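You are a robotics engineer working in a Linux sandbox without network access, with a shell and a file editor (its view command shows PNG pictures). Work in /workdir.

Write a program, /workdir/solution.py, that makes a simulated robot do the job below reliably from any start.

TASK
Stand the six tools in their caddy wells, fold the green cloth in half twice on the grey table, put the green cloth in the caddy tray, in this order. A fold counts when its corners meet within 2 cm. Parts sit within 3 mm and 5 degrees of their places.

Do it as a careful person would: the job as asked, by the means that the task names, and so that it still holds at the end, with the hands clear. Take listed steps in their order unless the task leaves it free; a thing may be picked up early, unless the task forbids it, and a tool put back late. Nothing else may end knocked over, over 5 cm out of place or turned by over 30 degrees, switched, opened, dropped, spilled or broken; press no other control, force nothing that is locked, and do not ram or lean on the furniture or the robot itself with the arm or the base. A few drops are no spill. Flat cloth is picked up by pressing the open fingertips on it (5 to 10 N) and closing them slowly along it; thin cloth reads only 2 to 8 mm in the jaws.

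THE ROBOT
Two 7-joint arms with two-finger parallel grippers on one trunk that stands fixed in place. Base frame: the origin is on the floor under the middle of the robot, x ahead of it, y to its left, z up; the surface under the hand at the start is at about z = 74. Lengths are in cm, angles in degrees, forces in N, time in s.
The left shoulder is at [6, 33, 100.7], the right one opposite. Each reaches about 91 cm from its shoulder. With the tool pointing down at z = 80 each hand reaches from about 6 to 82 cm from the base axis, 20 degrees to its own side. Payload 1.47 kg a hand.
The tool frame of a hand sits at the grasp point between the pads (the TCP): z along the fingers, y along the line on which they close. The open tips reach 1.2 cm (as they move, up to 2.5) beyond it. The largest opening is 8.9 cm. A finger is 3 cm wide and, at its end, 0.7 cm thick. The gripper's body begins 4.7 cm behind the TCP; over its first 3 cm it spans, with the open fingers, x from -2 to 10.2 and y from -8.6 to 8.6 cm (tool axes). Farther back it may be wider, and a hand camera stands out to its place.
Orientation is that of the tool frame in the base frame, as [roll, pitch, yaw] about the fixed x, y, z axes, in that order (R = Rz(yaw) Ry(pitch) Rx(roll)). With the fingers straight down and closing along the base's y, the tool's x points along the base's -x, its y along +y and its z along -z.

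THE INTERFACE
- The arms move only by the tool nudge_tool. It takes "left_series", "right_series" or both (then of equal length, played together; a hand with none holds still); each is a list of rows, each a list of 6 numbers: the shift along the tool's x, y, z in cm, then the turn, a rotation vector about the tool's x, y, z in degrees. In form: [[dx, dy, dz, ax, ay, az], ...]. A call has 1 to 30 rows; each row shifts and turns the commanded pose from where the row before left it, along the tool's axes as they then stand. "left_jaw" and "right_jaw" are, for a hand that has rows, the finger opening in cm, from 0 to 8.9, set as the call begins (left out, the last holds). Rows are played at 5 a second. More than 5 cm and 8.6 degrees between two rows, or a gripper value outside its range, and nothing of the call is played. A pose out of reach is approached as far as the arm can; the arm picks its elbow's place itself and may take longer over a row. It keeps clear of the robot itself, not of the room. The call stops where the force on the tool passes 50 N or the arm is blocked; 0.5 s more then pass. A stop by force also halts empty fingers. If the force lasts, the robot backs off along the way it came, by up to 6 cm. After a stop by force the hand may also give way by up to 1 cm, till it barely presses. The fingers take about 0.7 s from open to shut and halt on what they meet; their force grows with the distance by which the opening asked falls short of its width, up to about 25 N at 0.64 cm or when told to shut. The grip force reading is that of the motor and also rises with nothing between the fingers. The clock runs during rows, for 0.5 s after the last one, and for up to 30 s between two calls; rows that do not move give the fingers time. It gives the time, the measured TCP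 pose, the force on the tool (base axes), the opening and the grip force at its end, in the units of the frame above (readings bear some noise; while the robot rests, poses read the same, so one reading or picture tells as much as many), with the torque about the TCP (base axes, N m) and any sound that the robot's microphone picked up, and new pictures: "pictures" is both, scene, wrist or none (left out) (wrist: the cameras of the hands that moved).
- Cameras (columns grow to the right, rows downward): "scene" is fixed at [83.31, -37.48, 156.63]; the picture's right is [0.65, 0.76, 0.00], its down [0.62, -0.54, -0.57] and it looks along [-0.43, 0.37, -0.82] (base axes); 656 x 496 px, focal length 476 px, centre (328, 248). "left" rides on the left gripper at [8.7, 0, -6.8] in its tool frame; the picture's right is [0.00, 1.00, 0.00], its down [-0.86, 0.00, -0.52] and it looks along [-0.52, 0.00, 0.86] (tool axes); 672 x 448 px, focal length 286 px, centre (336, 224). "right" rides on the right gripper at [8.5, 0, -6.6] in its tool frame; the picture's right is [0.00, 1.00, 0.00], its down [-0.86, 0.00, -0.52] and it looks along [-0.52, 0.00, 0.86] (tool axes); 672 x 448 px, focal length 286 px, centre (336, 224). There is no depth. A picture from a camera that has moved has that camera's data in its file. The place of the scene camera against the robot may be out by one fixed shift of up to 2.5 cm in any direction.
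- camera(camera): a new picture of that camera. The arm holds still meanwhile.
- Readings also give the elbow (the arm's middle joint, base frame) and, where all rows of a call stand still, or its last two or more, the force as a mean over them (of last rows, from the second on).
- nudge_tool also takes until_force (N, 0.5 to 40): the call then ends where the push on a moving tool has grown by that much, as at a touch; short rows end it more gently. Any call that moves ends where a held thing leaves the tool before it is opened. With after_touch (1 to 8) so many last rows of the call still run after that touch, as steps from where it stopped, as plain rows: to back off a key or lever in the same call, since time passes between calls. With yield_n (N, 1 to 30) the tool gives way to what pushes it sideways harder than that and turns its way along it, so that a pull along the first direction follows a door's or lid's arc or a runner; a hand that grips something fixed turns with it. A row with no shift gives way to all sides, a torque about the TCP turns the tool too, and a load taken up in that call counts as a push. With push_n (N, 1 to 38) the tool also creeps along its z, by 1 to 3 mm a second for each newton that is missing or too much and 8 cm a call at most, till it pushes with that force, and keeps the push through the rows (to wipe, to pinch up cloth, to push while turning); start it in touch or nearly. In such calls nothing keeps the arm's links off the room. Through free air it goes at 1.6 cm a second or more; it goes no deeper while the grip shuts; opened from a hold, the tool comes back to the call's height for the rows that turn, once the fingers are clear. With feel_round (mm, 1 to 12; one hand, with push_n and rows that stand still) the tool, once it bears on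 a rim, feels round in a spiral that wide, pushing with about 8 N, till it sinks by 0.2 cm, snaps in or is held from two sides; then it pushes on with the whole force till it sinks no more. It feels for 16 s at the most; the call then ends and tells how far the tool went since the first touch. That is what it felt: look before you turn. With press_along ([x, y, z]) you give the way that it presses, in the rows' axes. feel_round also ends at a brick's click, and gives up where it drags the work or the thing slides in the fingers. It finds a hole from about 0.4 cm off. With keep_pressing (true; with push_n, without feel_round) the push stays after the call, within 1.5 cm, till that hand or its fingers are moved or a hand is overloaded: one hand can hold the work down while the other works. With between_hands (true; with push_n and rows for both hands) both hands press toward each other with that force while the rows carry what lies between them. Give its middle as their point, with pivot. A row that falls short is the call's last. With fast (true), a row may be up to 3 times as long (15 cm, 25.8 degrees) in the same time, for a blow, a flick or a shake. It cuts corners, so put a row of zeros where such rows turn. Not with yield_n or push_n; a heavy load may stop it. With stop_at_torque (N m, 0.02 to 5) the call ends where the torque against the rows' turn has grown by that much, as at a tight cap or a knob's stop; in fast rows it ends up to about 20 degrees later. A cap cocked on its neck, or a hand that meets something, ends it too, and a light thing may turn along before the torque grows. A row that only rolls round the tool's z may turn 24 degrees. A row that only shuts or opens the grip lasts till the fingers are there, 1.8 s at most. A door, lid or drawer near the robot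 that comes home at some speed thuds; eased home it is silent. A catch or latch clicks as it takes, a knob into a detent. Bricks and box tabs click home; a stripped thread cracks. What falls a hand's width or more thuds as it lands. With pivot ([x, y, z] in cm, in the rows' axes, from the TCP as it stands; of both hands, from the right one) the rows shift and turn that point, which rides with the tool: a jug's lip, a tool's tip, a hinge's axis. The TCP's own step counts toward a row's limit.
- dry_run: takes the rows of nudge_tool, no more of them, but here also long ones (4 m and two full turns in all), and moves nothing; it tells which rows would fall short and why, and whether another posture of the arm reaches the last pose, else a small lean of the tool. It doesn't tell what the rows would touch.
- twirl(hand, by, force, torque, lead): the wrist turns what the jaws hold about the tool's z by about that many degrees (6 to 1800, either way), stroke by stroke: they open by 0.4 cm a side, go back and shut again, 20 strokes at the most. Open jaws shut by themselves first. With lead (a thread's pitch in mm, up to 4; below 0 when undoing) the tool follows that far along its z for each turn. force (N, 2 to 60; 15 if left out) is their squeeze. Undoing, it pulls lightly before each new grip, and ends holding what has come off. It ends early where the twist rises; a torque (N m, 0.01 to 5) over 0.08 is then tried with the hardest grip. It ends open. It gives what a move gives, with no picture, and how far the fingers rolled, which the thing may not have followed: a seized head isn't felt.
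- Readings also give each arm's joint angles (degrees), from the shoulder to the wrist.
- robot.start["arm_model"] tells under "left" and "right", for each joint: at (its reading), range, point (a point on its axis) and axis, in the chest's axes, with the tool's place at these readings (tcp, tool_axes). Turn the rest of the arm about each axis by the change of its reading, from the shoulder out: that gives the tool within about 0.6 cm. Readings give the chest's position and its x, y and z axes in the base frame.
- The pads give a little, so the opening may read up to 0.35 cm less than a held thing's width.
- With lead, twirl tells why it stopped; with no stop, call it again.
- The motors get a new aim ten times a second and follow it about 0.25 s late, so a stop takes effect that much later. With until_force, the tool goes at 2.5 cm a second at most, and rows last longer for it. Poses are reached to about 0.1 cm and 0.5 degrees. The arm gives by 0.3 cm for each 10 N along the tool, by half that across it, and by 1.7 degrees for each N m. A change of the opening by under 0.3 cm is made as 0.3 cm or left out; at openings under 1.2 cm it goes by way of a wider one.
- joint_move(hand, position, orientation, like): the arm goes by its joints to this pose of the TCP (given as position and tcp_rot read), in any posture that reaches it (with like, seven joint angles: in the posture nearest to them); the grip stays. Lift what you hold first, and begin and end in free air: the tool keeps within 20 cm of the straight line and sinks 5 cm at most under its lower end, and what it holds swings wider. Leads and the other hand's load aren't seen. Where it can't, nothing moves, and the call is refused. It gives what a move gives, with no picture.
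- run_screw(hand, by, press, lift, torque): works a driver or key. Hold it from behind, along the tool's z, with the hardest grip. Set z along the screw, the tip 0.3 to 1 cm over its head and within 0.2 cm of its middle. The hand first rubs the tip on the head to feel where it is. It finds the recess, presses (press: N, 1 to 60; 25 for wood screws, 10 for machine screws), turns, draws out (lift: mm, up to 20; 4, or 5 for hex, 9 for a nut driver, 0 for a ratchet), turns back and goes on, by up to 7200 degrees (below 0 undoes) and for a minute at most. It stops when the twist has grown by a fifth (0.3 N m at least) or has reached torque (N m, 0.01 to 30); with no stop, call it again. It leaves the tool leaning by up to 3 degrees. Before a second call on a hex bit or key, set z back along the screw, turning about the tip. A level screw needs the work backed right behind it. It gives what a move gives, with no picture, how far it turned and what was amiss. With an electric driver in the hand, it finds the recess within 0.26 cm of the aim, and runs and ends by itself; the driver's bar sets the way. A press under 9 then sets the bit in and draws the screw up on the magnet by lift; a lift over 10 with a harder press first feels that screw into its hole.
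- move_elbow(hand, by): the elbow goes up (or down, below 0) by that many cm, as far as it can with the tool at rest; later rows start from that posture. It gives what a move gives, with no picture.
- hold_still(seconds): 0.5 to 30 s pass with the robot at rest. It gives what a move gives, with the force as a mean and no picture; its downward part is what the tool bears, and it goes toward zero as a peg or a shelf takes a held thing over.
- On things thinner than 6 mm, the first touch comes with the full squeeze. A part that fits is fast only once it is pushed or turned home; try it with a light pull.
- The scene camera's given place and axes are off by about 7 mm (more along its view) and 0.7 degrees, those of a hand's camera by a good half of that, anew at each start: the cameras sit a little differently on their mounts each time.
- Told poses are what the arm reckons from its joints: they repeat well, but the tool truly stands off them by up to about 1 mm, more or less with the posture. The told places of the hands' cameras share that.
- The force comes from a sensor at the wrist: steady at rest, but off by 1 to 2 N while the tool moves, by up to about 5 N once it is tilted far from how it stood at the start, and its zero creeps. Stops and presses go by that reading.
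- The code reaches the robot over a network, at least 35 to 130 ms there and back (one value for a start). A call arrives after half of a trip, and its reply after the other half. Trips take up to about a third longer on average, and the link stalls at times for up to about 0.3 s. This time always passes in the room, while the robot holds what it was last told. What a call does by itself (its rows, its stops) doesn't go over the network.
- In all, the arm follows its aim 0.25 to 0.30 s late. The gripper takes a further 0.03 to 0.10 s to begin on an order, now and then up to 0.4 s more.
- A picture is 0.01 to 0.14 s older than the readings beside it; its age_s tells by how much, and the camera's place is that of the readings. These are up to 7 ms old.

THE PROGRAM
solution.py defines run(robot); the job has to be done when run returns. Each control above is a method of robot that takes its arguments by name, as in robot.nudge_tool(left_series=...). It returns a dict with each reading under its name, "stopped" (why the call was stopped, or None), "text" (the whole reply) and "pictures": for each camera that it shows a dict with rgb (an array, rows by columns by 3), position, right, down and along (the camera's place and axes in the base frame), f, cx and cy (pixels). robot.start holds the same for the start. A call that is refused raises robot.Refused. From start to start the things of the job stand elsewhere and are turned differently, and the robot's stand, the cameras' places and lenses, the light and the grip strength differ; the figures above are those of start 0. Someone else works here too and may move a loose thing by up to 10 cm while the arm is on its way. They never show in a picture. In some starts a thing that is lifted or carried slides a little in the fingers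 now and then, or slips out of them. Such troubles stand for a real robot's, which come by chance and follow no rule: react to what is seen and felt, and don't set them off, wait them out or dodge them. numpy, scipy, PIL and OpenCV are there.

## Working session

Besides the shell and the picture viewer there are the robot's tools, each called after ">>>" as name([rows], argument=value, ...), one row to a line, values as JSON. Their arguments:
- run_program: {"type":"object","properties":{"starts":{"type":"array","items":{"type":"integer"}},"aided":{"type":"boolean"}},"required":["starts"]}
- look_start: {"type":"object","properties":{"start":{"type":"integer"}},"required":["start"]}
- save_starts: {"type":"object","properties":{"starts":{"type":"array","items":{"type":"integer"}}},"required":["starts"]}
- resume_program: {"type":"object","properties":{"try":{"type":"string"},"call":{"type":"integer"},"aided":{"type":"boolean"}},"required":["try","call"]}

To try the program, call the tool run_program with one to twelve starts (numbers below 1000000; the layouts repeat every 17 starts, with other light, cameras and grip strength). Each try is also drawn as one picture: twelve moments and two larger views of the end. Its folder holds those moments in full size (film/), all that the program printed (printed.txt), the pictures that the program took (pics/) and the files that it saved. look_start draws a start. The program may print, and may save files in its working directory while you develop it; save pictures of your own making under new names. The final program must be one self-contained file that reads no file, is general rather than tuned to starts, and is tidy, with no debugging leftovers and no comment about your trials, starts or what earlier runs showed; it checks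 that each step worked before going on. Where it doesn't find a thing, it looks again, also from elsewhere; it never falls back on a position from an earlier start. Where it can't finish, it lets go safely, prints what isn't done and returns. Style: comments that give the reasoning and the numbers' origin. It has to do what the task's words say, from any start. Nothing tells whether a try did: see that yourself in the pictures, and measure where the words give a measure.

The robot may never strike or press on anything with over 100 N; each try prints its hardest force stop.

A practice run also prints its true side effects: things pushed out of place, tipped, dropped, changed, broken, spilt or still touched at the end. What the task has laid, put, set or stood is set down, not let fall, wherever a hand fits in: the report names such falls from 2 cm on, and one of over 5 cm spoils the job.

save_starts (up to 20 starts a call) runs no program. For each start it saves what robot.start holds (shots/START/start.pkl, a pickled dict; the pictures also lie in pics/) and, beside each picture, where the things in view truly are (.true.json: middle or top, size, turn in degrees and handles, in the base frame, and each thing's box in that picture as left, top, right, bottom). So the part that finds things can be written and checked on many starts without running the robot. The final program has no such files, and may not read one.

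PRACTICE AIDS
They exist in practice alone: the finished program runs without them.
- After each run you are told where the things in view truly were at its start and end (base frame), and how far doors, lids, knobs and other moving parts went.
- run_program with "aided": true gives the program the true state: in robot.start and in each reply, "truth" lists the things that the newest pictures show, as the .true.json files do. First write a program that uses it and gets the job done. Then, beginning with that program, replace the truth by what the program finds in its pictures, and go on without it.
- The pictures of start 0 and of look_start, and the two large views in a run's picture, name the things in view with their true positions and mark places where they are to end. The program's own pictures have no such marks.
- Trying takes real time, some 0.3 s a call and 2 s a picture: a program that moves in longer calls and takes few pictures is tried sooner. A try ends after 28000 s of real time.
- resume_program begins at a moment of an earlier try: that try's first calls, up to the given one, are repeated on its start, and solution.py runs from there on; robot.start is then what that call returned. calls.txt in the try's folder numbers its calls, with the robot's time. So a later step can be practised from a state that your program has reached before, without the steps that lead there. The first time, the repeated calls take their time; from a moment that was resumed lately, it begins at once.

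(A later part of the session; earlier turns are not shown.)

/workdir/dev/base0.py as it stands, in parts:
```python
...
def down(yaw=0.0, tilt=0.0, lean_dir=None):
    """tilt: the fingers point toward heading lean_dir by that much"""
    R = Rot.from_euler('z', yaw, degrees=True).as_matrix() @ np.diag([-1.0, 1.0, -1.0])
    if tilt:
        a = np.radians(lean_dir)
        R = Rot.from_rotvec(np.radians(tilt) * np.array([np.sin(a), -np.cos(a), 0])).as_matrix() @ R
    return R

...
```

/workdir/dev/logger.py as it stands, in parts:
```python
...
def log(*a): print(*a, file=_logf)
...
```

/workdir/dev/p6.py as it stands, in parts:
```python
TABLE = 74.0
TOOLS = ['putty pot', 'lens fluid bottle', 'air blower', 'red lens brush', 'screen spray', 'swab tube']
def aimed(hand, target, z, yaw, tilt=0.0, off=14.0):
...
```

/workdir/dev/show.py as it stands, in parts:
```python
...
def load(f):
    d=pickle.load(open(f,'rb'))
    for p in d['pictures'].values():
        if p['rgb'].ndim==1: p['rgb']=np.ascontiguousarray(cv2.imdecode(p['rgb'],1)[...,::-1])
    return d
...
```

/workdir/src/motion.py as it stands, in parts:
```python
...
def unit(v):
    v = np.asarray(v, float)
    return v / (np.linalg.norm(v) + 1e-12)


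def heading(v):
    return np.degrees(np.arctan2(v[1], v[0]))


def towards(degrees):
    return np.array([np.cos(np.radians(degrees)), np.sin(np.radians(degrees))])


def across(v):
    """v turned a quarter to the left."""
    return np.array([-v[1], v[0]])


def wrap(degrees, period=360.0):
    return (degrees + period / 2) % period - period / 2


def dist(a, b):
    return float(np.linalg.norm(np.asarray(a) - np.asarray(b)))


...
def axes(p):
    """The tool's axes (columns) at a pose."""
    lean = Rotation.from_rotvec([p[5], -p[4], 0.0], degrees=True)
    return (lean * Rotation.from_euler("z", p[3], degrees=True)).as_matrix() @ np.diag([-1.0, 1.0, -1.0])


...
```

View /workdir/viz/a.png

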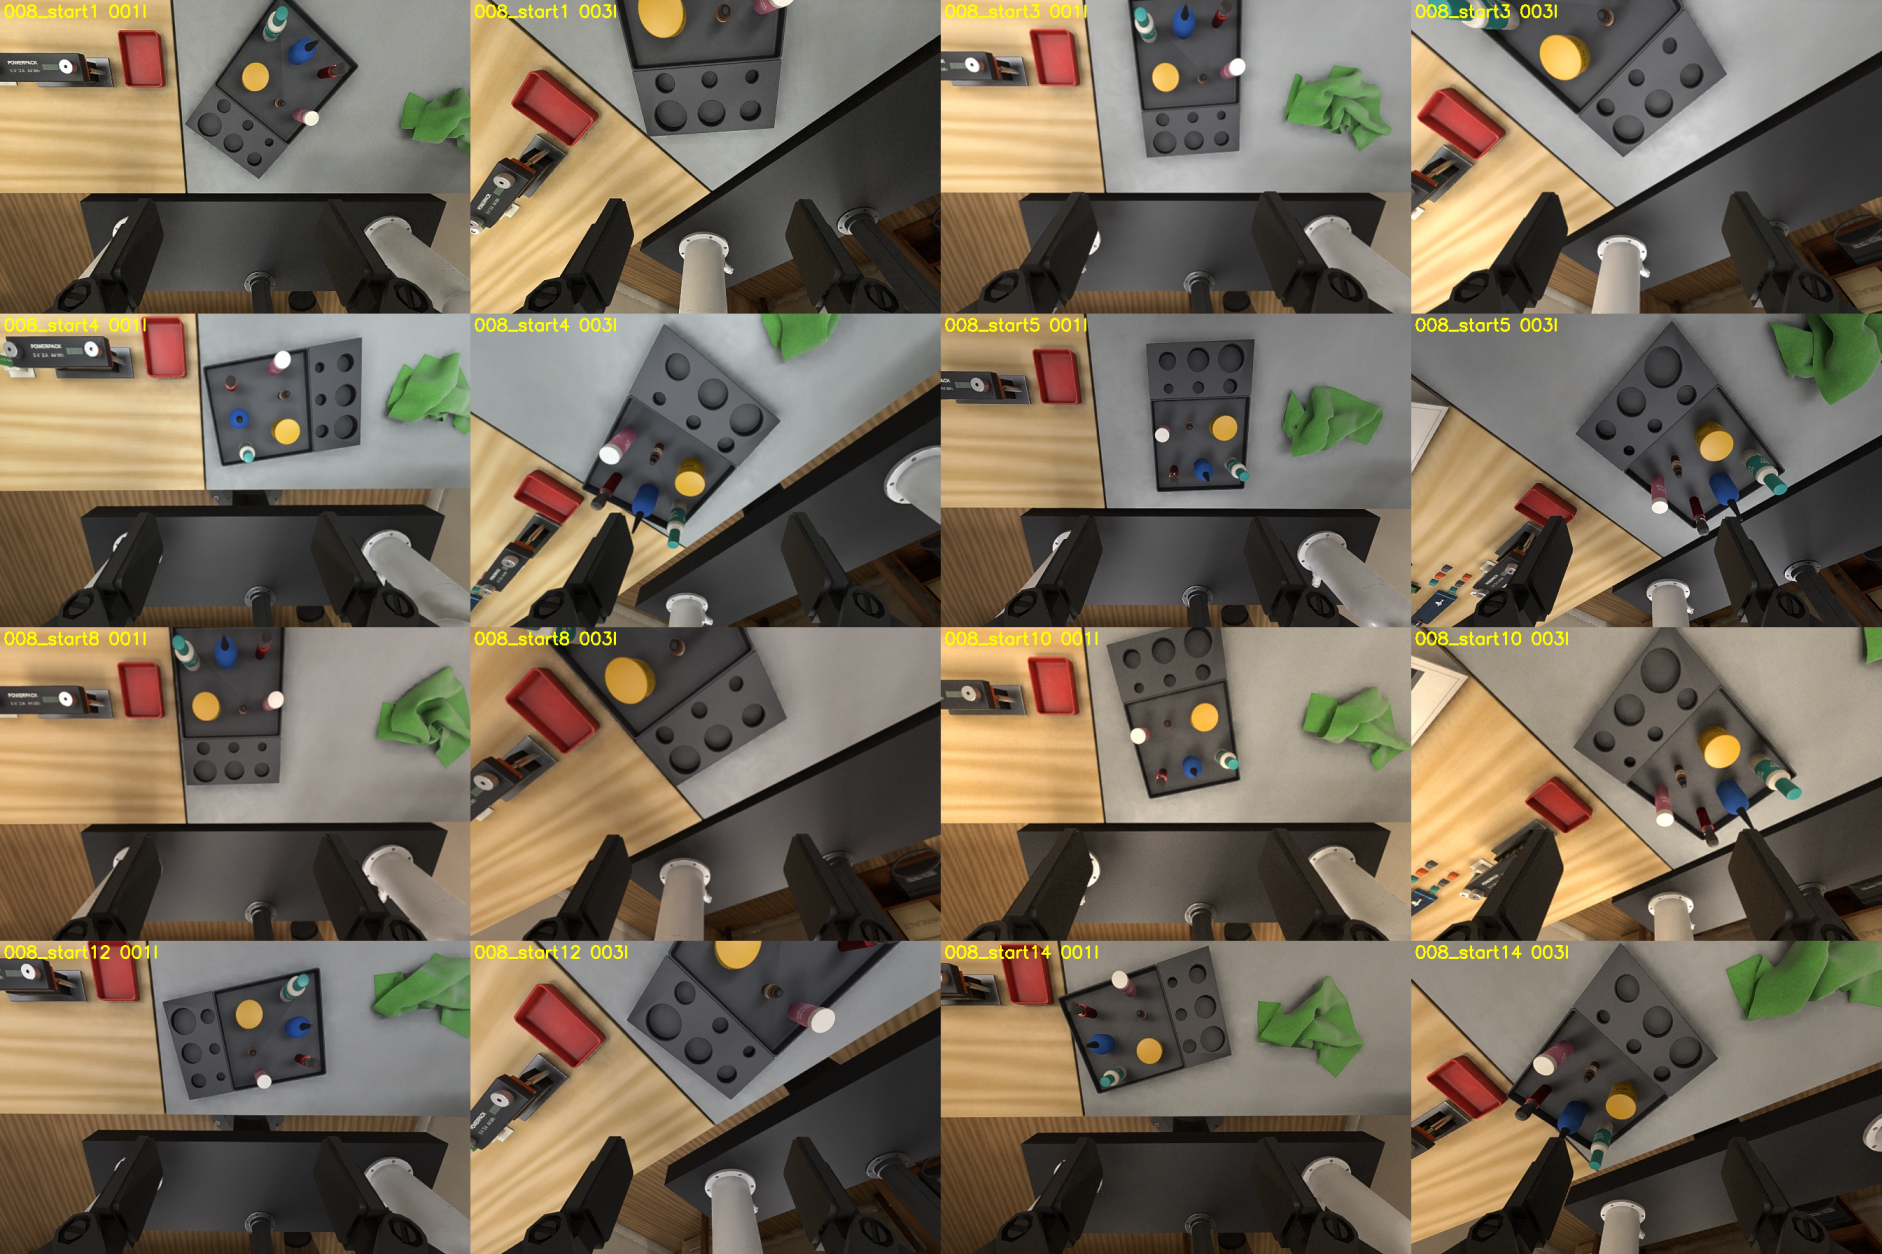

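```bash
cd /workdir && cat > src/view.py <<'E'


# ---------------------------------------------------------------------------
# Pictures
# ---------------------------------------------------------------------------

TABLE = 74.0  # the level of the grey table's top


def on_level(xy, z):
    xy = np.asarray(xy, float)
    return np.concatenate([xy, np.full(xy.shape[:-1] + (1,), z)], axis=-1)


def sample(image, pixels):
    """The image's values at (column, row) places of any shape."""
    flat = np.clip(pixels.reshape(-1, 2), -2, 4000).astype(np.float32)
    padded = np.zeros((-len(flat) % 1024 + len(flat), 2), np.float32)
    padded[:len(flat)] = flat
    values = cv2.remap(image, padded.reshape(-1, 1024, 2), None, cv2.INTER_LINEAR, borderMode=cv2.BORDER_REPLICATE)
    return values.reshape(-1, *image.shape[2:])[:len(flat)].reshape(pixels.shape[:-1] + image.shape[2:])


class View:
    """One picture of a hand camera, balanced so that the grey table reads about (1, 1, 1)."""

    def __init__(self, picture, mount=np.zeros(6)):
        self.told_origin = np.array(picture["position"], float)
        self.told_axes = np.column_stack([picture["right"], picture["down"], picture["along"]])
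        self.set_mount(mount)
        self.focal = picture["f"]
        self.centre = np.array([picture["cx"], picture["cy"]]) - 0.5
        rgb = picture["rgb"].astype(np.float32)
        self.size = np.array(rgb.shape[1::-1])

        # The greys ahead of the robot's own dark base (x > 25) are the table's and the caddy's.
        some = rgb[::4, ::4]
        ahead = self.on_plane(4 * np.indices(some.shape[:2])[::-1].transpose(1, 2, 0), TABLE)[..., 0] > 25
        grey = some[ahead & (np.ptp(some, axis=2) < 0.32 * some.max(axis=2)) & (some.max(axis=2) > 45)]
        if len(grey) < 100:
            grey = np.full((1, 3), 140.0)
        self.rgb = rgb / (np.median(grey / grey[:, 1:2], axis=0) * np.percentile(grey[:, 1], 80))
        self.shade = cv2.GaussianBlur(np.log(self.rgb.mean(axis=2) + 0.08).astype(np.float32), (0, 0), 0.7)

    def set_mount(self, mount):
        """Correct the camera's told place by a shift (cm) and a turn (degrees) in its own axes."""
        self.origin = self.told_origin + self.told_axes @ mount[:3]
        self.axes = self.told_axes @ Rotation.from_rotvec(mount[3:], degrees=True).as_matrix()

    def pixels(self, points):
        local = (np.asarray(points) - self.origin) @ self.axes
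        return self.centre + self.focal * local[..., :2] / np.maximum(local[..., 2:], 1e-3)

    def on_plane(self, pixels, z):
        """Where the pixels' rays meet the level z, as x, y."""
        flat = (np.asarray(pixels, float) - self.centre) / self.focal
        rays = flat @ self.axes[:, :2].T + self.axes[:, 2]
        return self.origin[:2] + rays[..., :2] * (z - self.origin[2]) / np.minimum(rays[..., 2:], -1e-3)

    def inside(self, pixels, margin=2):
        return np.all((pixels >= margin) & (pixels <= self.size - 1 - margin), axis=-1)


def strongest_step(image, pixels, normals, within):
    """Where the image rises most steeply along each normal, `within` pixels either way, and how steeply."""
    offsets = np.arange(-within - 0.5, within + 0.75, 0.5)
    line = sample(image, pixels[:, None] + offsets[:, None] * normals[:, None])
    slope = line[:, 2:] - line[:, :-2]
    peak = np.clip(np.argmax(slope, axis=1), 1, slope.shape[1] - 2)
    before, at, after = (slope[np.arange(len(peak)), peak + k] for k in (-1, 0, 1))
    fine = np.clip((before - after) / np.minimum(2 * (before - 2 * at + after), -1e-6), -1, 1)
    found = pixels + (offsets[peak + 1] + 0.5 * fine)[:, None] * normals
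    return found, np.where((at >= before) & (at >= after), at, 0.0)
E
cat > dev/lib.py <<'E'
import sys, glob, json, pickle, time
sys.path.insert(0,'dev')
from show import load, grid
def src(*names): return ''.join(open(f'src/{n}.py').read() for n in names)
def truth(d,name):
    for t in d.get('truth') or []:
        if t['name']==name: return t
E
cat > dev/t_geo.py <<'E'
from lib import *
exec(src('motion','view'))
np.set_printoptions(precision=3,suppress=True,linewidth=200)
W0=np.array([[-6.45,7.2,.9],[-.45,7.2,1.1],[6,7.2,1.38],[-6.45,12.2,1.58],[-.45,12.2,2.08],[6,12.2,2.5]])
def model(g):
    W=g[:18].reshape(6,3); zc,hw,hl,zt=g[18:22]
    P=[];N=[];K=[]
    for k,(u,w,r) in enumerate(W):
        a=np.linspace(0,2*np.pi,36,endpoint=False); n=np.c_[np.cos(a),np.sin(a)]
        P.append(on_level([u,w]+r*n,zc)); N.append(n); K+= [k]*36
    t=np.arange(6,14.9,0.4)
    for k,s in enumerate((-1,1)):
        P.append(on_level(np.c_[t*0+s*hw,t],zt)); N.append(np.tile([s,0],(len(t),1))); K+=[6+k]*len(t)
    t=np.arange(-9.6,9.7,0.4); P.append(on_level(np.c_[t,t*0+hl],zt)); N.append(np.tile([0,1],(len(t),1))); K+=[8]*len(t)
    return np.vstack(P),np.vstack(N),np.array(K)
def place(c,P,N):
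    u=towards(c[2]); M=np.array([u,across(u)])
    return np.c_[c[:2]+P[:,:2]@M,P[:,2]], np.c_[N@M,np.zeros(len(N))]
runs=sorted(glob.glob('runs/008_*')); S=[]
for r in runs:
    ds=[load(f'{r}/r{n:03d}.pkl') for n in (2,3,4,14,15,16)]
    t=truth(load(f'{r}/r001.pkl'),'cleaning caddy')
    S.append(([View(d['pictures']['left' if i<3 else 'right']) for i,d in enumerate(ds)],np.r_[t['centre'][:2],t['yaw']]))
g=np.r_[W0.ravel(),76.25,10.3,15.3,76.4,0.0]
X=np.array([np.r_[c,np.zeros(12)] for _,c in S])
def pix(v,P,k1):
    p=v.pixels(P); q=(p-v.centre)/v.focal
    return v.centre+v.focal*q*(1+k1*(q**2).sum(-1,keepdims=True))
def measure(g,x,views,within):
    P,N,K=model(g); P,N=place(x[:3],P,N); out=[]
    for i,v in enumerate(views):
        v.set_mount(x[3+6*(i//3):9+6*(i//3)])
        p=pix(v,P,g[22]); T=np.c_[-N[:,1],N[:,0],N[:,2]]
        t=pix(v,P+0.05*T,g[22])-p; n=np.c_[t[:,1],-t[:,0]]; n/=np.linalg.norm(n,axis=1)[:,None]
        n*=np.sign(((pix(v,P+0.05*N,g[22])-p)*n).sum(1))[:,None]
        facing=((v.origin-P)*N).sum(1)/(v.origin[2]-P[:,2])
        ok=v.inside(p,6)&(facing<-0.04)
        f,s=strongest_step(v.shade,p,n,within); ok&=s>0.05
        out.append((ok,f[ok],n[ok]))
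    return out
def resid(g,x,views,ms):
    P,N,K=model(g); P,N=place(x[:3],P,N); r=[]
    for i,(v,(ok,f,n)) in enumerate(zip(views,ms)):
        v.set_mount(x[3+6*(i//3):9+6*(i//3)])
        r.append(((pix(v,P[ok],g[22])-f)*n).sum(1))
    return np.r_[np.concatenate(r),x[3:]*0.5]
for it,within in enumerate((12,8,4,2.5,2,2,2,2)):
    M=[measure(g,x,s[0],within) for x,s in zip(X,S)]
    if it<4:
        for j,s in enumerate(S):
            X[j]=least_squares(lambda x:resid(g,x,s[0],M[j]),X[j],loss='soft_l1',f_scale=0.3,max_nfev=12).x
    else:
        n=len(S); Js=[];rs=[]
        for j,s in enumerate(S):
            r=np.r_[resid(g,X[j],s[0],M[j]),(X[j,:3]-s[1])*[8,8,0.5]]; J=np.zeros((len(r),len(g)+15*n)); z=np.r_[g,X[j]]
            for k in range(len(z)):
                z2=z.copy(); z2[k]+=1e-4; x2=z2[len(g):]
                J[:,k if k<len(g) else k+15*j]=(np.r_[resid(z2[:len(g)],x2,s[0],M[j]),(x2[:3]-s[1])*[8,8,0.5]]-r)/1e-4
            w=1/np.sqrt(1+(r/0.4)**2); w[-15:]=1; Js.append(J*w[:,None]); rs.append(r*w)
        J=np.vstack(Js); r=np.concatenate(rs); H=J.T@J+1e-3*np.eye(J.shape[1]); H[21,21]+=1e6
        d=-np.linalg.solve(H,J.T@r); g+=d[:len(g)]; X+=d[len(g):].reshape(n,15)
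        print(g[18:],np.std(r))
print(g[:18].reshape(6,3))
for x,s,m,r in zip(X,S,M,runs):
    e=resid(g,x,s[0],m); print(r[5:],x[:3]-s[1],x[3:],len(e),np.median(abs(e)).round(2))
E
time python3 dev/t_geo.py
```

```text
[76.231 10.314 15.249 76.4    0.001] 0.2845734099679482
[76.217 10.319 15.255 76.4    0.002] 0.2616636623172808
[76.21  10.318 15.254 76.4    0.002] 0.25616616866778885
[76.204 10.313 15.25  76.4    0.002] 0.2531846181468087
[[-6.417  7.152  0.915]
 [-0.409  7.143  1.113]
 [ 6.014  7.142  1.377]
 [-6.416 12.151  1.618]
 [-0.408 12.156  2.123]
 [ 6.016 12.152  2.525]]
008_start0 [-0.09  -0.057  0.675] [-0.895 -0.282  0.038 -1.392  1.559  0.396 -1.327  0.916 -1.183  1.174  1.498  0.11 ] 1126 0.47
008_start1 [-0.027  0.198  0.753] [-0.53  -0.563 -0.112 -0.975  0.782 -0.733 -0.251 -0.182 -0.435  0.074  0.78  -0.493] 1163 0.31
008_start10 [ 0.003  0.03  -0.268] [ 0.419 -0.054  0.94   0.183 -0.839  0.511  0.396 -0.482 -0.087 -1.512 -0.907  0.153] 1151 0.34
008_start12 [-0.135 -0.061 -1.143] [ 0.404 -0.102 -0.07  -0.141 -1.704  0.873  0.217 -0.174 -0.322 -0.826 -1.062  1.247] 1098 0.29
008_start14 [0.076 0.022 0.346] [ 0.435  0.043 -0.298  0.455 -0.893 -0.395 -0.03  -0.359  1.043 -0.192  0.464  0.467] 1142 0.29
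008_start15 [ 0.087 -0.041 -0.308] [ 0.855 -0.064 -0.057 -0.199 -0.789  0.111  0.232 -0.785 -0.357 -0.905 -0.646  0.297] 1088 0.31
008_start3 [-0.031 -0.078 -0.022] [ 0.333  0.307  0.233  0.166 -0.543  0.38   0.23   0.057 -0.74  -0.235 -0.489  0.045] 1130 0.15
008_start4 [-0.18   0.059 -0.186] [-1.547 -0.756  0.052 -0.869  2.605  1.792 -0.102  0.111 -0.922  0.111  0.036  0.096] 994 0.25
008_start5 [-0.051  0.008 -0.695] [-0.152 -0.051 -0.759  0.986  0.645 -0.105  0.46   0.254 -0.158  0.077 -1.07  -0.485] 1077 0.33
008_start8 [ 0.019 -0.091 -0.136] [ 0.142 -0.343  0.348  0.495 -0.612  0.43  -0.121  0.04   0.129  0.027 -0.143  0.38 ] 1097 0.27
real	0m6.718s
user	0m8.497s
sys	0m0.372s
```

```bash
cd /workdir && cat >> dev/t_geo.py <<'E'
print()
for j in (0,3,6,7):
    views,c=S[j]
    for i,v in enumerate(views):
        x=X[j].copy(); x[:3]=c
        m=X[j][3+6*(i//3):9+6*(i//3)].copy()
        P,N,K=model(g); P,N=place(c,P,N); ok,f,n=M[j][i]
        def res(m):
            v.set_mount(m); return np.r_[((pix(v,P[ok],0)-f)*n).sum(1),m*0.3]
        s=least_squares(res,m,loss='soft_l1',f_scale=0.2)
        d=load(f'{runs[j]}/r{(2,3,4,14,15,16)[i]:03d}.pkl'); p=d['pictures']['left' if i<3 else 'right']
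        print(runs[j][5:],i,s.x,np.median(abs(s.fun)).round(2),p.get('age_s'),p['f'],p['cx'],p['cy'])
print(p.keys())
E
python3 dev/t_geo.py | tail -25; cut -c1-200 runs/008_start4/log.txt | grep '#'
```

```text
008_start0 0 [-0.122  0.264  0.153 -0.115 -0.117  0.156] 0.13 0.046 286.0 336.0 224.0
008_start0 1 [-0.151  0.216  0.157 -0.326  0.258  0.312] 0.11 0.046 286.0 336.0 224.0
008_start0 2 [-0.174  0.154  0.207 -0.71   0.123  0.304] 0.14 0.035 286.0 336.0 224.0
008_start0 3 [-0.5    0.631 -1.173  0.294 -0.029  0.021] 0.13 0.034 286.0 336.0 224.0
008_start0 4 [-0.68  -0.143 -1.335 -0.564  0.45   0.242] 0.13 0.023 286.0 336.0 224.0
008_start0 5 [-0.644  0.253 -1.304  0.062 -0.119 -0.011] 0.16 0.046 286.0 336.0 224.0
008_start12 0 [ 0.114  0.023  0.011  0.01  -0.762 -0.068] 0.14 0.018 286.0 336.0 224.0
008_start12 1 [-0.114 -0.078  0.013 -0.151 -0.505  0.062] 0.09 0.023 286.0 336.0 224.0
008_start12 2 [ 0.103 -0.157 -0.032 -0.178 -0.834  0.052] 0.14 0.039 286.0 336.0 224.0
008_start12 3 [-0.073 -0.217 -0.388 -0.642 -0.283  0.342] 0.17 0.05 286.0 336.0 224.0
008_start12 4 [-0.346 -0.101 -0.363 -0.768  0.013  0.65 ] 0.14 0.022 286.0 336.0 224.0
008_start12 5 [ 0.038  0.146 -0.258 -0.263 -0.241  0.417] 0.13 0.038 286.0 336.0 224.0
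008_start3 0 [0.011 0.292 0.291 0.026 0.203 0.58 ] 0.11 0.043 286.0 336.0 224.0
008_start3 1 [ 0.105  0.059  0.179 -0.299 -0.306  0.458] 0.12 0.045 286.0 336.0 224.0
008_start3 2 [ 0.367  0.089  0.179 -0.143 -0.595  0.333] 0.13 0.038 286.0 336.0 224.0
008_start3 3 [ 0.243  0.095 -0.721 -0.138 -0.415  0.125] 0.12 0.047 286.0 336.0 224.0
008_start3 4 [ 0.298 -0.158 -0.808 -0.509 -0.631 -0.065] 0.12 0.03 286.0 336.0 224.0
008_start3 5 [ 0.076  0.084 -0.662 -0.267 -0.263  0.08 ] 0.15 0.029 286.0 336.0 224.0
008_start4 0 [-0.507 -0.134 -0.318  0.412  0.551  0.972] 0.17 0.042 286.0 336.0 224.0
008_start4 1 [-0.282 -0.302 -0.295  0.023  0.483  0.681] 0.13 0.029 286.0 336.0 224.0
008_start4 2 [-0.186 -0.294 -0.208 -0.163  0.11   0.554] 0.13 0.04 286.0 336.0 224.0
008_start4 3 [ 0.337  0.14  -0.832 -0.211 -0.607 -0.324] 0.11 0.025 286.0 336.0 224.0
008_start4 4 [-0.042 -0.425 -1.014 -0.598  0.266  0.155] 0.12 0.046 286.0 336.0 224.0
008_start4 5 [-0.269 -0.066 -0.996 -0.065  0.049 -0.142] 0.18 0.023 286.0 336.0 224.0
dict_keys(['position', 'right', 'down', 'along', 'f', 'cx', 'cy', 'age_s', 'rgb'])
  #1 nudge w8 t5.8   | l [35.9, 7.08, 108.01, 180.09, 14.0, -0.08] 26 F[0.1, -0.2, 0.2] g8.88 0.0 j7 35.7 | r [35.02, -45.0, 104.94, -179.9, -0.1, -0.1] 26 F[0.2, -0.2, 0.0] g8.88 0.1 j7 -21.7
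  #2 nudge w16 t11.0   | l [46.26, -11.8, 91.97, 25.2, 0.01, 0.22] 23 F[0.0, 0.0, 0.1] g8.88 0.1 j7 -96.0
  #3 nudge w22 t14.6   | l [43.21, -12.01, 97.05, 135.3, 0.14, -0.28] 15 F[0.1, -0.3, 0.1] g8.88 0.3 j7 10.3
  #4 nudge w27 t18.2   | l [43.05, -14.86, 91.93, 245.1, -0.14, 0.17] 15 F[0.0, 0.1, 0.1] g8.88 0.0 j7 118.3
  #5 nudge w33 t21.4   | l [42.69, 1.19, 94.95, 155.0, 0.09, -0.04] 13 F[0.1, -0.3, 0.1] g8.88 0.1 j7 16.3
  #6 nudge w37 t24.6   | l [41.43, 0.6, 94.95, 64.9, -0.18, 0.08] 13 F[0.1, -0.3, 0.0] g8.88 0.1 j7 -72.4
  #7 nudge w42 t26.0   | l [38.0, -3.26, 87.51, 65.6, -0.0, 0.0] 4 F[0.1, -0.3, 0.2] g8.88 0.0 j7 -64.2
  #8 nudge w44 t27.2   | l [45.08, -2.75, 87.54, 65.0, -0.04, -0.09] 3 F[0.0, -0.2, 0.1] g8.88 0.0 j7 -69.9
  #9 nudge w47 t28.8   | l [40.5, 6.23, 87.52, 65.0, 0.14, -0.18] 4 F[0.2, 0.0, 0.0] g8.88 0.1 j7 -77.6
  #10 nudge w50 t30.1   | l [46.87, 7.69, 87.48, 65.3, -0.05, 0.13] 3 F[-0.1, -0.1, -0.2] g8.88 0.0 j7 -81.9
  #11 nudge w53 t31.7   | l [33.97, 4.69, 87.47, 65.3, 0.04, 0.09] 5 F[0.2, -0.4, 0.2] g8.88 0.1 j7 -71.5
  #12 nudge w56 t33.5   | l [50.27, -0.92, 87.56, 64.8, 0.05, -0.13] 6 F[0.0, -0.5, 0.1] g8.88 0.0 j7 -74.4
  #13 nudge w59 t37.1   | l [29.75, 44.94, 105.15, 120.0, 0.07, 0.27] 15 F[0.3, -0.5, -0.1] g8.88 0.1 j7 -72.1
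  #14 nudge w66 t41.7   | r [46.17, -14.06, 92.01, -30.9, 0.1, 0.17] 20 F[0.1, 0.2, 0.0] g8.88 0.1 j7 -124.3
  #15 nudge w70 t45.3   | r [43.19, -13.43, 97.14, -141.1, -0.03, -0.28] 15 F[-0.1, 0.1, -0.1] g8.88 0.1 j7 -13.0
  #16 nudge w76 t48.9   | r [43.3, -10.52, 91.87, -251.4, 0.0, 0.0] 15 F[0.0, 0.0, -0.1] g8.88 0.0 j7 100.6
```

```bash
cd /workdir && cat > dev/t_geo2.py <<'E'
exec(open('dev/t_geo.py').read().split('for it,within')[0])
g=np.r_[np.array([[-6.417,7.15,.915],[-.409,7.15,1.113],[6.014,7.15,1.377],[-6.416,12.15,1.618],[-.408,12.15,2.123],[6.016,12.15,2.525]]).ravel(),76.2,10.313,15.25,76.4,0]
P0,N0,K=model(g)
for r in runs:
    t=truth(load(f'{r}/r001.pkl'),'cleaning caddy'); c=np.r_[t['centre'][:2],t['yaw']]
    for hand,ns in (('left',(2,3,4,1,6)),('right',(14,15,16))):
        ds=[load(f'{r}/r{n:03d}.pkl') for n in ns]; views=[View(d['pictures'][hand]) for d in ds]; ms=[]
        for v in views:
            m=np.zeros(6)
            for within in (12,8,4,2):
                (ok,f,n),=measure(g,np.r_[c,m],[v],within)
                P,N=place(c,P0,N0)
                def res(m):
                    v.set_mount(m); return np.r_[((v.pixels(P[ok])-f)*n).sum(1),m*0.5]
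                m=least_squares(res,m,loss='soft_l1',f_scale=0.2,max_nfev=15).x
            ms.append((ok,f,n))
        for free in ([1e3]*4,[0.02,1e3,1e3,1e3],[0.02,0.02,0.02,1e3],[0.02]*3+[1]):
            def res(x):
                P,N=place(x[:3],P0,N0); out=[]
                for v,(ok,f,n) in zip(views,ms):
                    v.set_mount(x[3:9]); v.focal=286+x[9]; v.centre=np.array([335.5,223.5])+x[10:12]
                    out.append(((pix(v,P[ok],x[12])-f)*n).sum(1))
                return np.r_[np.concatenate(out),x[3:9]*0.5,x[9:]*free]
            s=least_squares(res,np.r_[c,np.zeros(10)],loss='soft_l1',f_scale=0.3,max_nfev=40)
            if r[-1] in '042': print(r[9:],hand[0],(s.x[:3]-c).round(2),s.x[3:].round(2),np.median(abs(s.fun)).round(2))
E
python3 dev/t_geo2.py
```

```text
start0 l [0.01 0.11 0.07] [-0.12  0.3   0.22 -0.21  0.05  0.16 -0.    0.   -0.    0.  ] 0.16
start0 l [0.01 0.11 0.07] [-0.13  0.29  0.25 -0.23  0.06  0.16 -0.44  0.   -0.    0.  ] 0.17
start0 l [0.01 0.12 0.02] [-0.12  0.23  0.3  -0.15  0.06  0.19 -0.73  0.18 -1.    0.  ] 0.16
start0 l [ 0.01  0.13 -0.  ] [-0.11  0.23  0.28  0.06 -0.11  0.2  -0.59 -0.58 -2.03  0.01] 0.16
start0 r [-0.2  -0.01  0.09] [-0.49  0.36 -1.26  0.08 -0.07 -0.11 -0.    0.    0.    0.  ] 0.17
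start0 r [-0.19  0.09 -0.46] [-0.44  0.34 -1.05  0.05 -0.33  0.36 -2.48  0.    0.    0.  ] 0.17
start0 r [-0.2   0.08 -0.41] [-0.43  0.37 -1.08 -0.07 -0.18  0.32 -2.37  0.89  0.89  0.  ] 0.16
start0 r [-0.2   0.08 -0.41] [-0.43  0.37 -1.08 -0.04 -0.17  0.33 -2.32  0.91  0.76  0.  ] 0.16
start10 l [-0.01 -0.12  0.46] [ 0.02 -0.09  0.97  0.13  0.13  0.14 -0.   -0.    0.    0.  ] 0.2
start10 l [-0.01 -0.12  0.46] [ 0.   -0.11  1.04  0.09  0.17  0.14 -0.84 -0.   -0.    0.  ] 0.2
start10 l [-0.01 -0.12  0.46] [ 0.   -0.12  1.05  0.1   0.14  0.14 -0.83 -0.16 -0.09  0.  ] 0.2
start10 l [-0.01 -0.11  0.43] [ 0.01 -0.13  1.05  0.28  0.04  0.16 -0.99 -0.6  -1.07  0.  ] 0.2
start10 r [ 0.19 -0.29  1.96] [-0.26  0.16  0.01 -0.22  0.91 -1.25  0.    0.   -0.   -0.  ] 0.17
start10 r [ 0.19 -0.31  2.04] [-0.27  0.17 -0.02 -0.21  0.94 -1.32  0.37  0.   -0.   -0.  ] 0.18
start10 r [ 0.19 -0.34  2.29] [-0.26  0.11  0.23  0.15  1.18 -1.53 -1.62  0.99 -2.35 -0.  ] 0.16
start10 r [ 0.19 -0.35  2.32] [-0.26  0.1   0.25 -0.08  1.17 -1.56 -1.86  0.81 -1.31 -0.  ] 0.16
start12 l [ 0.06 -0.03  0.52] [-0.09  0.01  0.05  0.08 -0.29 -0.42  0.    0.   -0.   -0.  ] 0.17
start12 l [ 0.06 -0.04  0.52] [-0.09  0.02 -0.06  0.09 -0.29 -0.42  1.21  0.    0.    0.  ] 0.17
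start12 l [ 0.06 -0.04  0.52] [-0.08  0.03 -0.06  0.07 -0.24 -0.41  1.21  0.3   0.17  0.  ] 0.17
start12 l [ 0.06 -0.04  0.52] [-0.09  0.03 -0.06  0.14 -0.21 -0.41  1.13  0.43 -0.17  0.  ] 0.16
start12 r [0.28 0.01 0.86] [-0.14 -0.04 -0.33 -0.51  0.16 -0.35 -0.   -0.    0.    0.  ] 0.15
start12 r [0.31 0.01 1.06] [-0.16 -0.04 -0.24 -0.52  0.24 -0.52 -1.14 -0.   -0.   -0.  ] 0.15
start12 r [0.28 0.01 0.91] [-0.16 -0.06 -0.14 -0.44  0.07 -0.39 -2.09 -0.76 -0.56 -0.  ] 0.15
start12 r [0.29 0.01 0.93] [-0.16 -0.07 -0.11 -0.75  0.1  -0.4  -2.49 -0.61  0.83 -0.01] 0.14
start14 l [ 0.02 -0.04  0.56] [-0.14 -0.1  -0.33  0.13  0.21 -0.1  -0.   -0.   -0.   -0.  ] 0.31
start14 l [ 0.02 -0.04  0.57] [-0.14 -0.11 -0.3   0.1   0.2  -0.11 -0.36 -0.   -0.   -0.  ] 0.31
start14 l [ 0.03 -0.04  0.49] [-0.18 -0.1  -0.37  0.43 -0.26 -0.08  0.91 -2.8  -1.49 -0.  ] 0.26
start14 l [ 0.04 -0.04  0.48] [-0.18 -0.11 -0.33  0.14 -0.25 -0.07  0.39 -2.72 -0.13 -0.01] 0.26
start14 r [ 0.3   0.14 -1.12] [ 0.28 -0.26  1.11  0.04 -0.57  1.63 -0.    0.   -0.    0.  ] 0.18
start14 r [ 0.21  0.12 -0.52] [ 0.24 -0.26  1.44  0.04 -0.33  1.1  -4.15 -0.   -0.   -0.  ] 0.18
start14 r [ 0.33  0.15 -1.29] [ 0.26 -0.28  1.72  0.42 -0.82  1.79 -6.64 -1.09 -2.06 -0.  ] 0.18
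start14 r [ 0.33  0.15 -1.28] [ 0.26 -0.28  1.74  0.28 -0.81  1.78 -6.94 -1.06 -1.41 -0.  ] 0.18
start4 l [0.01 0.09 0.4 ] [-0.12 -0.29 -0.29  0.01  0.11  0.12  0.    0.   -0.   -0.  ] 0.16
start4 l [0.01 0.09 0.41] [-0.14 -0.28 -0.35  0.04  0.15  0.12  0.63  0.   -0.   -0.  ] 0.16
start4 l [0.01 0.09 0.42] [-0.11 -0.32 -0.29  0.12  0.17  0.11  0.26  0.44 -0.82 -0.  ] 0.15
start4 l [0.01 0.09 0.42] [-0.11 -0.32 -0.29  0.09  0.17  0.11  0.29  0.5  -0.67 -0.  ] 0.15
start4 r [-0.38  0.02  0.99] [-0.12  0.07 -0.91  0.02  0.42 -0.98 -0.   -0.    0.    0.  ] 0.15
start4 r [-0.41  0.01  1.16] [-0.14  0.07 -0.82  0.02  0.49 -1.12 -1.05 -0.    0.    0.  ] 0.15
start4 r [-0.43  0.01  1.27] [-0.15  0.1  -0.88 -0.2   0.45 -1.22 -0.91 -0.55  1.48  0.  ] 0.14
start4 r [-0.43  0.01  1.26] [-0.15  0.1  -0.89 -0.17  0.45 -1.22 -0.84 -0.56  1.34  0.  ] 0.14
```

```bash
cd /workdir && cat > src/caddy.py <<'E'


# ---------------------------------------------------------------------------
# Seeing the caddy
#
# Its own frame: the origin in its middle, the first axis across it and the
# second from the tray toward the wells. Its sizes are measured in close views.
# ---------------------------------------------------------------------------

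RIM = TABLE + 2.4    # the top of the tray's walls and of the block of wells
FLOOR = TABLE + 0.4  # the floor of the tray and of the wells
HALF_WIDTH, HALF_LENGTH = 10.3, 15.3
TRAY_MIDDLE, TRAY_HALF = (0.0, -5.0), 9.9
# Middle and radius of each well, from the narrowest to the widest.
WELLS = [(-6.42, 7.2, 0.91), (-0.41, 7.2, 1.11), (6.01, 7.2, 1.38),
         (-6.42, 12.2, 1.62), (-0.41, 12.2, 2.12), (6.01, 12.2, 2.52)]


def caddy_edges():
    """Points on the caddy's edges, and the way from the dark to the light side at each."""
    ring = towards(np.arange(0, 360, 12)).T
    # What shows of a well is the lower edge of its chamfer, 0.2 cm down.
    points = [on_level((u, w) + radius * ring, RIM - 0.2) for u, w, radius in WELLS]
    normals = [ring] * len(WELLS)
    for normal in towards(np.arange(0, 360, 90)).T:
        out, half = (abs(v) @ (HALF_WIDTH, HALF_LENGTH) for v in (normal, across(normal)))
        along = np.arange(1.2 - half, half - 1.2, 0.5)
        points.append(on_level(out * normal + along[:, None] * across(normal), RIM))
        normals.append(np.tile(normal, (len(along), 1)))
    return np.vstack(points), np.vstack(normals)


EDGE_POINTS, EDGE_NORMALS = caddy_edges()


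class Caddy:
    def __init__(self, place):
        self.place = np.array(place, float)  # x, y, yaw
        self.middle, self.yaw = self.place[:2], self.place[2]
        self.axes = np.array([towards(self.yaw), towards(self.yaw + 90)])

    def to_base(self, local):
        return self.middle + np.asarray(local, float) @ self.axes

    def to_own(self, xy):
        return (np.asarray(xy, float) - self.middle) @ self.axes.T

    def well(self, index):
        return self.to_base(WELLS[index][:2])

    def corners(self):
        return self.to_base(np.array([(1, 1), (-1, 1), (-1, -1), (1, -1)]) * (HALF_WIDTH, HALF_LENGTH))

    def outside(self, xy):
        """How far the points lie outside the caddy (below 0: over it)."""
        over = np.abs(self.to_own(xy)) - (HALF_WIDTH, HALF_LENGTH)
        return np.linalg.norm(np.maximum(over, 0), axis=-1) + np.minimum(over.max(axis=-1), 0)

    def edges(self):
        return np.c_[self.to_base(EDGE_POINTS[:, :2]), EDGE_POINTS[:, 2]], EDGE_NORMALS @ self.axes


def spot_caddy(view, near=None):
    """The caddy's rough place in a view, by sliding its edges over the view as seen from above."""
    cell = 0.3
    centre, half, yaws = ((44.0, 5.0), 48, np.arange(0, 360, 3)) if near is None else (
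        near.middle, 22, near.yaw + np.arange(-3, 3.1, 1.5))
    steps = np.arange(-half, half, cell)
    grid = np.stack(np.meshgrid(centre[0] + steps, centre[1] + steps, indexing="ij"), axis=-1)
    pixels = view.pixels(on_level(grid, RIM))
    slopes = np.array(np.gradient(cv2.GaussianBlur(sample(view.shade, pixels), (0, 0), 0.8)))
    slopes *= view.inside(pixels) / (np.hypot(*slopes) + 0.04)
    best, reach = (0.0, None), int(19 / cell)
    for yaw in yaws:
        points, normals = Caddy((0, 0, yaw)).edges()
        cells = tuple(np.round(points[:, :2].T / cell).astype(int) + reach)
        score = 0.0
        for slope, part in zip(slopes, normals.T):
            kernel = np.zeros((2 * reach + 1,) * 2, np.float32)
            np.add.at(kernel, cells, part / len(points))
            score = score + cv2.filter2D(slope.astype(np.float32), -1, kernel, borderType=cv2.BORDER_CONSTANT)
        if near is not None:
            score[np.linalg.norm(grid - centre, axis=-1) > 3] = 0
        if score.max() > best[0]:
            best = score.max(), Caddy((*grid.reshape(-1, 2)[score.argmax()], yaw))
    return best


def measure_edges(view, caddy, within):
    """The caddy's edge points that the view shows: which, where and their normals in the picture."""
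    points, normals = caddy.edges()
    pixels = view.pixels(points)
    along = view.pixels(points + 0.05 * on_level(across(normals.T).T, 0.0)) - pixels
    sideways = across(along.T).T / (np.linalg.norm(along, axis=1, keepdims=True) + 1e-9)
    found, step = strongest_step(view.shade, pixels, sideways, within)
    # Seen from an edge's dark side, a well shows its wall and the outline hides its own.
    to_camera = view.origin - points
    shown = (to_camera[:, :2] * normals).sum(axis=1) < -0.04 * to_camera[:, 2]
    good = shown & view.inside(pixels, 6) & (step > 0.05)
    return good, found[good], sideways[good]


def fit_caddy(views, edges, caddy, mount, leeway):
    """The caddy's place and the camera's mount that explain the edges best, and the share of edges that fit."""
    def misses(guess):
        points = Caddy(guess[:3]).edges()[0]
        errors = [(guess[3:] - mount) / leeway]
        for view, (which, found, sideways) in zip(views, edges):
            view.set_mount(guess[3:])
            errors.append(((view.pixels(points[which]) - found) * sideways).sum(axis=1))
        return np.concatenate(errors)

    fit = least_squares(misses, np.r_[caddy.place, mount], loss="soft_l1", f_scale=0.3, max_nfev=30)
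    errors = misses(fit.x)[6:]
    return Caddy(fit.x[:3]), fit.x[3:], np.sum(np.abs(errors) < 0.6) / max(len(errors), 60)


def trace_caddy(view, caddy, mount, leeway):
    """Draw the caddy onto its edges in one view, ever more closely."""
    trial = mount
    for within in (5, 3, 2):
        view.set_mount(trial)
        edges = measure_edges(view, caddy, within)
        caddy, trial, share = fit_caddy([view], [edges], caddy, mount, leeway)
    view.set_mount(mount)
    return caddy, edges, share
E
cat > dev/t_cad.py <<'E'
from lib import *
exec(src('motion','view','caddy'))
np.set_printoptions(precision=2,suppress=True,linewidth=200)
cal={}
for r in sorted(glob.glob('runs/008_*')):
    d=load(f'{r}/r001.pkl'); t=truth(d,'cleaning caddy'); c=np.r_[t['centre'][:2],t['yaw']]
    t0=time.time(); s,cad=spot_caddy(View(d['pictures']['left'])); e=cad.place-c; e[2]=wrap(e[2])
    print(r[9:],'spot %.2f'%s,e,'%.1fs'%(time.time()-t0))
    for hand,ns in (('left',(1,2,3,4,6,7)),('right',(14,15,16))):
        views=[View(load(f'{r}/r{n:03d}.pkl')['pictures'][hand]) for n in ns]; E=[]; info=[]
        for v in views:
            s,c1=spot_caddy(v,cad); c1,ed,sh=trace_caddy(v,c1,np.zeros(6),2.0); E.append(ed); info.append('%.2f/%.2f'%(s,sh))
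        c2,m,sh=fit_caddy(views,E,cad,np.zeros(6),2.0); e=c2.place-c; e[2]=wrap(e[2])
        print('   ',hand[0],e,m,'%.2f'%sh,*info,'%.1fs'%(time.time()-t0)); cal[r,hand]=(m,c2.place)
pickle.dump(cal,open('viz/cal008.pkl','wb'))
E
python3 dev/t_cad.py
```

```text
start0 spot 0.77 [ 0.4 -0.1  1. ] 1.2s
    l [-0.01  0.07  0.25] [-0.18  0.34  0.12 -0.19  0.23  0.11] 0.61 0.74/0.81 0.63/0.87 0.76/0.76 0.67/0.86 0.84/0.88 0.73/0.87 1.7s
    r [-0.25 -0.1   0.57] [-0.5   0.16 -1.34 -0.35  0.04 -0.44] 0.81 0.56/0.96 0.64/0.66 0.59/0.85 2.0s
start1 spot 0.79 [-0.2 -0.2 -1. ] 1.1s
    l [-0.01  0.09 -0.03] [-0.32 -0.25  0.05 -0.31  0.12 -0.09] 0.75 0.80/0.70 0.73/0.88 0.62/0.92 0.76/0.88 0.83/0.84 0.68/0.89 1.8s
    r [-0.34 -0.13 -1.79] [ 0.49 -0.1  -0.37  0.15 -1.29  1.27] 0.86 0.76/0.89 0.74/0.86 0.62/0.89 2.1s
start10 spot 0.71 [ 0.1 -0.   0. ] 1.1s
    l [-0.03 -0.14  0.47] [-0.04 -0.11  0.84  0.08  0.25  0.19] 0.55 0.68/0.82 0.55/0.86 0.66/0.67 0.63/0.74 0.69/0.73 0.53/0.65 1.7s
    r [ 0.15 -0.38  2.38] [-0.28  0.05 -0.06 -0.48  1.04 -1.56] 0.80 0.63/0.91 0.75/0.77 0.75/0.82 2.1s
start12 spot 0.80 [ 0.2 -0.3  1. ] 1.1s
    l [ 0.07 -0.07  0.48] [-0.16  0.04  0.03  0.12 -0.21 -0.3 ] 0.73 0.81/0.73 0.65/0.89 0.64/0.91 0.75/0.92 0.82/0.84 0.70/0.96 1.8s
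    r [ 0.3  -0.04  0.96] [-0.17 -0.15 -0.36 -0.75  0.24 -0.41] 0.88 0.72/0.90 0.79/0.81 0.59/0.96 2.0s
start14 spot 0.75 [-0.6 -0.1  2. ] 1.1s
    l [ 0.02 -0.    0.53] [-0.06 -0.06 -0.43  0.11  0.02 -0.1 ] 0.63 0.78/0.70 0.76/0.82 0.76/0.77 0.61/0.78 0.50/0.65 0.63/0.81 1.6s
    r [ 0.48  0.23 -2.41] [ 0.48 -0.4   1.   -0.36 -1.32  2.64] 0.66 0.55/0.84 0.56/0.85 0.57/0.80 1.9s
start15 spot 0.75 [-0.   0.3  2. ] 1.1s
    l [-0.   -0.13  0.07] [ 0.47 -0.1  -0.15 -0.35  0.06  0.1 ] 0.61 0.78/0.79 0.68/0.83 0.74/0.77 0.62/0.85 0.73/0.71 0.77/0.88 1.6s
    r [ 0.08 -0.04  0.18] [ 0.12 -0.33 -0.44 -0.08 -0.31 -0.04] 0.74 0.63/0.81 0.81/0.65 0.77/0.76 1.9s
start3 spot 0.69 [0.2 0.2 2. ] 1.1s
    l [-0.03 -0.05  0.28] [ 0.16  0.3   0.21  0.09 -0.08  0.07] 0.71 0.72/0.86 0.73/0.87 0.63/0.90 0.66/0.84 0.72/0.89 0.51/0.81 1.8s
    r [0.02 0.09 0.98] [-0.01  0.01 -0.76 -0.35  0.24 -0.75] 0.82 0.70/0.93 0.63/0.82 0.60/0.75 2.1s
start4 spot 0.80 [-0.4 -0.   0. ] 1.1s
    l [0.04 0.11 0.34] [-0.15 -0.25 -0.35  0.04  0.17  0.11] 0.64 0.80/0.86 0.76/0.65 0.75/0.89 0.62/0.85 0.58/0.72 0.71/0.85 1.8s
    r [-0.1   0.12 -0.81] [ 0.05 -0.01 -0.98 -0.17 -0.38  0.54] 0.78 0.61/0.87 0.63/0.89 0.67/0.87 2.0s
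start5 spot 0.79 [-0.8  0.2  0. ] 1.2s
    l [-0.1   0.05 -0.44] [ 0.   -0.53 -0.75  0.01  0.49 -0.45] 0.71 0.81/0.79 0.63/0.82 0.78/0.91 0.76/0.86 0.85/0.95 0.78/0.85 2.0s
    r [-0.07 -0.23 -0.03] [-0.2  -0.07 -0.16 -0.71  0.2  -0.46] 0.72 0.63/0.82 0.78/0.75 0.72/0.81 2.6s
start8 spot 0.60 [-0.7 -0.   2. ] 1.2s
    l [-0.01 -0.09  0.56] [-0.11 -0.56  0.1  -0.07  0.01 -0.  ] 0.70 0.63/0.83 0.71/0.79 0.61/0.86 0.67/0.87 0.77/0.83 0.53/0.77 1.7s
    r [0.07 0.07 0.68] [-0.16  0.15  0.18  0.24  0.11 -0.2 ] 0.80 0.70/0.84 0.64/0.91 0.64/0.86 2.0s
```

```bash
cd /workdir && cat > dev/t_cad2.py <<'E'
from lib import *
exec(src('motion','view','caddy'))
np.set_printoptions(precision=2,suppress=True,linewidth=200)
cal=pickle.load(open('viz/cal008.pkl','rb'))
G=np.r_[np.repeat(np.arange(6),30),np.zeros(len(EDGE_POINTS)-180,int)]
for i in range(180,len(G)):
    n=EDGE_NORMALS[i]; k=int(round(heading(n)/90))%4
    G[i]=6+k+(4+k//-2*0 if (k in(0,2) and EDGE_POINTS[i,1]<5.2) else 0)
acc={}
for (r,hand),(m,pl) in cal.items():
    if hand!='left': continue
    cad=Caddy(pl); line=[]
    for n in (1,2,3,4,6,7):
        v=View(load(f'{r}/r{n:03d}.pkl')['pictures'][hand],m)
        w,f,s=measure_edges(v,cad,2.5); P,N=cad.edges()
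        q=np.array([v.on_plane(a,z) for a,z in zip(f,P[w,2])]); e=((q-P[w,:2])*N[w]).sum(1)
        A=np.c_[N[w],(N[w]*across((P[w,:2]-cad.to_base((0,9.7))).T).T).sum(1)*np.pi/180]
        sol=least_squares(lambda x:A@x-e,np.zeros(3),loss='soft_l1',f_scale=0.03).x
        line.append(str(sol))
        for g in np.unique(G[w]): acc.setdefault(g,[]).append(np.median((e-A@sol)[G[w]==g]))
    print(r[9:],*line)
for g in sorted(acc): print(g,len(acc[g]),np.median(acc[g]).round(3),np.std(acc[g]).round(3))
E
python3 dev/t_cad2.py
```

```text
start0 [ 0.03 -0.02 -0.2 ] [-0.02  0.01  0.18] [-0.03 -0.02 -0.2 ] [ 0.    0.   -0.34] [0.02 0.02 0.18] [0.02 0.08 0.21]
start1 [-0.05  0.01  0.25] [ 0.   -0.   -0.02] [ 0.02 -0.01 -0.07] [0.01 0.   0.05] [-0.01 -0.05 -0.25] [-0.01  0.03 -0.36]
start10 [ 0.04 -0.02  0.19] [-0.04 -0.    0.1 ] [-0.05 -0.05  0.05] [-0.03  0.03 -0.03] [ 0.05 -0.01  0.18] [0.05 0.08 0.17]
start12 [ 0.03  0.   -0.17] [-0.   -0.03 -0.17] [ 0.02 -0.02  0.24] [-0.01 -0.01  0.05] [-0.02  0.04 -0.35] [-0.02  0.04  0.01]
start14 [ 0.03  0.04 -0.27] [0.03 0.   0.13] [-0.07  0.02 -0.31] [ 0.01 -0.   -0.19] [ 0.02 -0.01  0.3 ] [ 0.   -0.03  0.05]
start15 [-0.01 -0.04 -0.15] [-0.01  0.03  0.18] [-0.05 -0.01 -0.08] [-0.    0.   -0.26] [ 0.02 -0.05  0.31] [0.05 0.02 0.28]
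start3 [-0.04  0.02 -0.14] [ 0.06 -0.   -0.04] [-0.02  0.   -0.21] [0.02 0.01 0.33] [-0.03  0.   -0.08] [-0.01 -0.02 -0.09]
start4 [ 0.   -0.06 -0.14] [-0.02  0.02  0.27] [-0.    0.02 -0.11] [-0.02  0.01 -0.17] [ 0.03 -0.04  0.4 ] [ 0.04 -0.03  0.18]
start5 [ 0.01 -0.03  0.05] [-0.02  0.   -0.03] [-0.04 -0.    0.27] [ 0.01 -0.01 -0.17] [0.02 0.01 0.24] [0.03 0.05 0.18]
start8 [-0.02 -0.02  0.33] [ 0.05 -0.   -0.11] [ 0.    0.04 -0.35] [ 0.02 -0.01  0.15] [-0.02 -0.02 -0.4 ] [-0.03 -0.01 -0.01]
0 58 0.013 0.029
1 60 0.013 0.018
2 59 0.002 0.032
3 58 0.004 0.025
4 59 0.009 0.018
5 58 0.018 0.025
6 50 0.023 0.027
7 49 -0.007 0.018
8 54 0.021 0.024
9 48 -0.029 0.064
10 51 -0.077 0.084
12 53 -0.059 0.081
```

```bash
cd /workdir && cat > dev/t_shape.py <<'E'
from lib import *
exec(src('motion','view','caddy'))
cal=pickle.load(open('viz/cal008.pkl','rb'))
TOOLS = ['putty pot', 'lens fluid bottle', 'air blower', 'red lens brush', 'screen spray', 'swab tube']
ims=[]; best={n:[] for n in TOOLS}
for (r,hand),(m,pl) in cal.items():
    if r[-2:] not in ('t0','t1','t3','t4','12'): continue
    for n in (range(2,13) if hand=='left' else (14,15,16)):
        d=load(f'{r}/r{n:03d}.pkl'); v=View(d['pictures'][hand],m)
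        for name in TOOLS:
            t=truth(d,name)
            if not t: continue
            c=np.array(t['centre']); px=v.pixels([[*c[:2],74.4],[*c[:2],t['foot_top_z'][1]]])
            if v.inside(px,15).all() and px[:,1].max()<265: best[name].append((dist(*px),v,c))
for k in (0,2):
  for name in TOOLS:
    _,v,c=sorted(best[name],key=lambda b:-b[0])[k]
    side=across(unit(c[:2]-v.origin[:2])); res=0.02
    a=np.arange(3,-3,-res); z=np.arange(12.5,-2,-res)
    X=np.concatenate([np.broadcast_to(c[:2]+a[None,:,None]*side,(len(z),len(a),2)),np.broadcast_to(74.4+z[:,None,None],(len(z),len(a),1))],-1)
    im=(np.clip(sample(v.rgb,v.pixels(X))/1.6,0,1)**0.7*255).astype(np.uint8)[...,::-1].copy()
    for h in range(0,12): y=int((12.5-h)/res); im[y,::6]=(0,255,255); cv2.putText(im,str(h),(0,y),0,0.45,(0,255,255),1)
    for h in range(-2,3): im[::8,int((3-h)/res)]=(0,255,255)
    ims.append(im)
grid(ims,6,1,'viz/a.png')
E
python3 dev/t_shape.py
```

```text
(no output)
```

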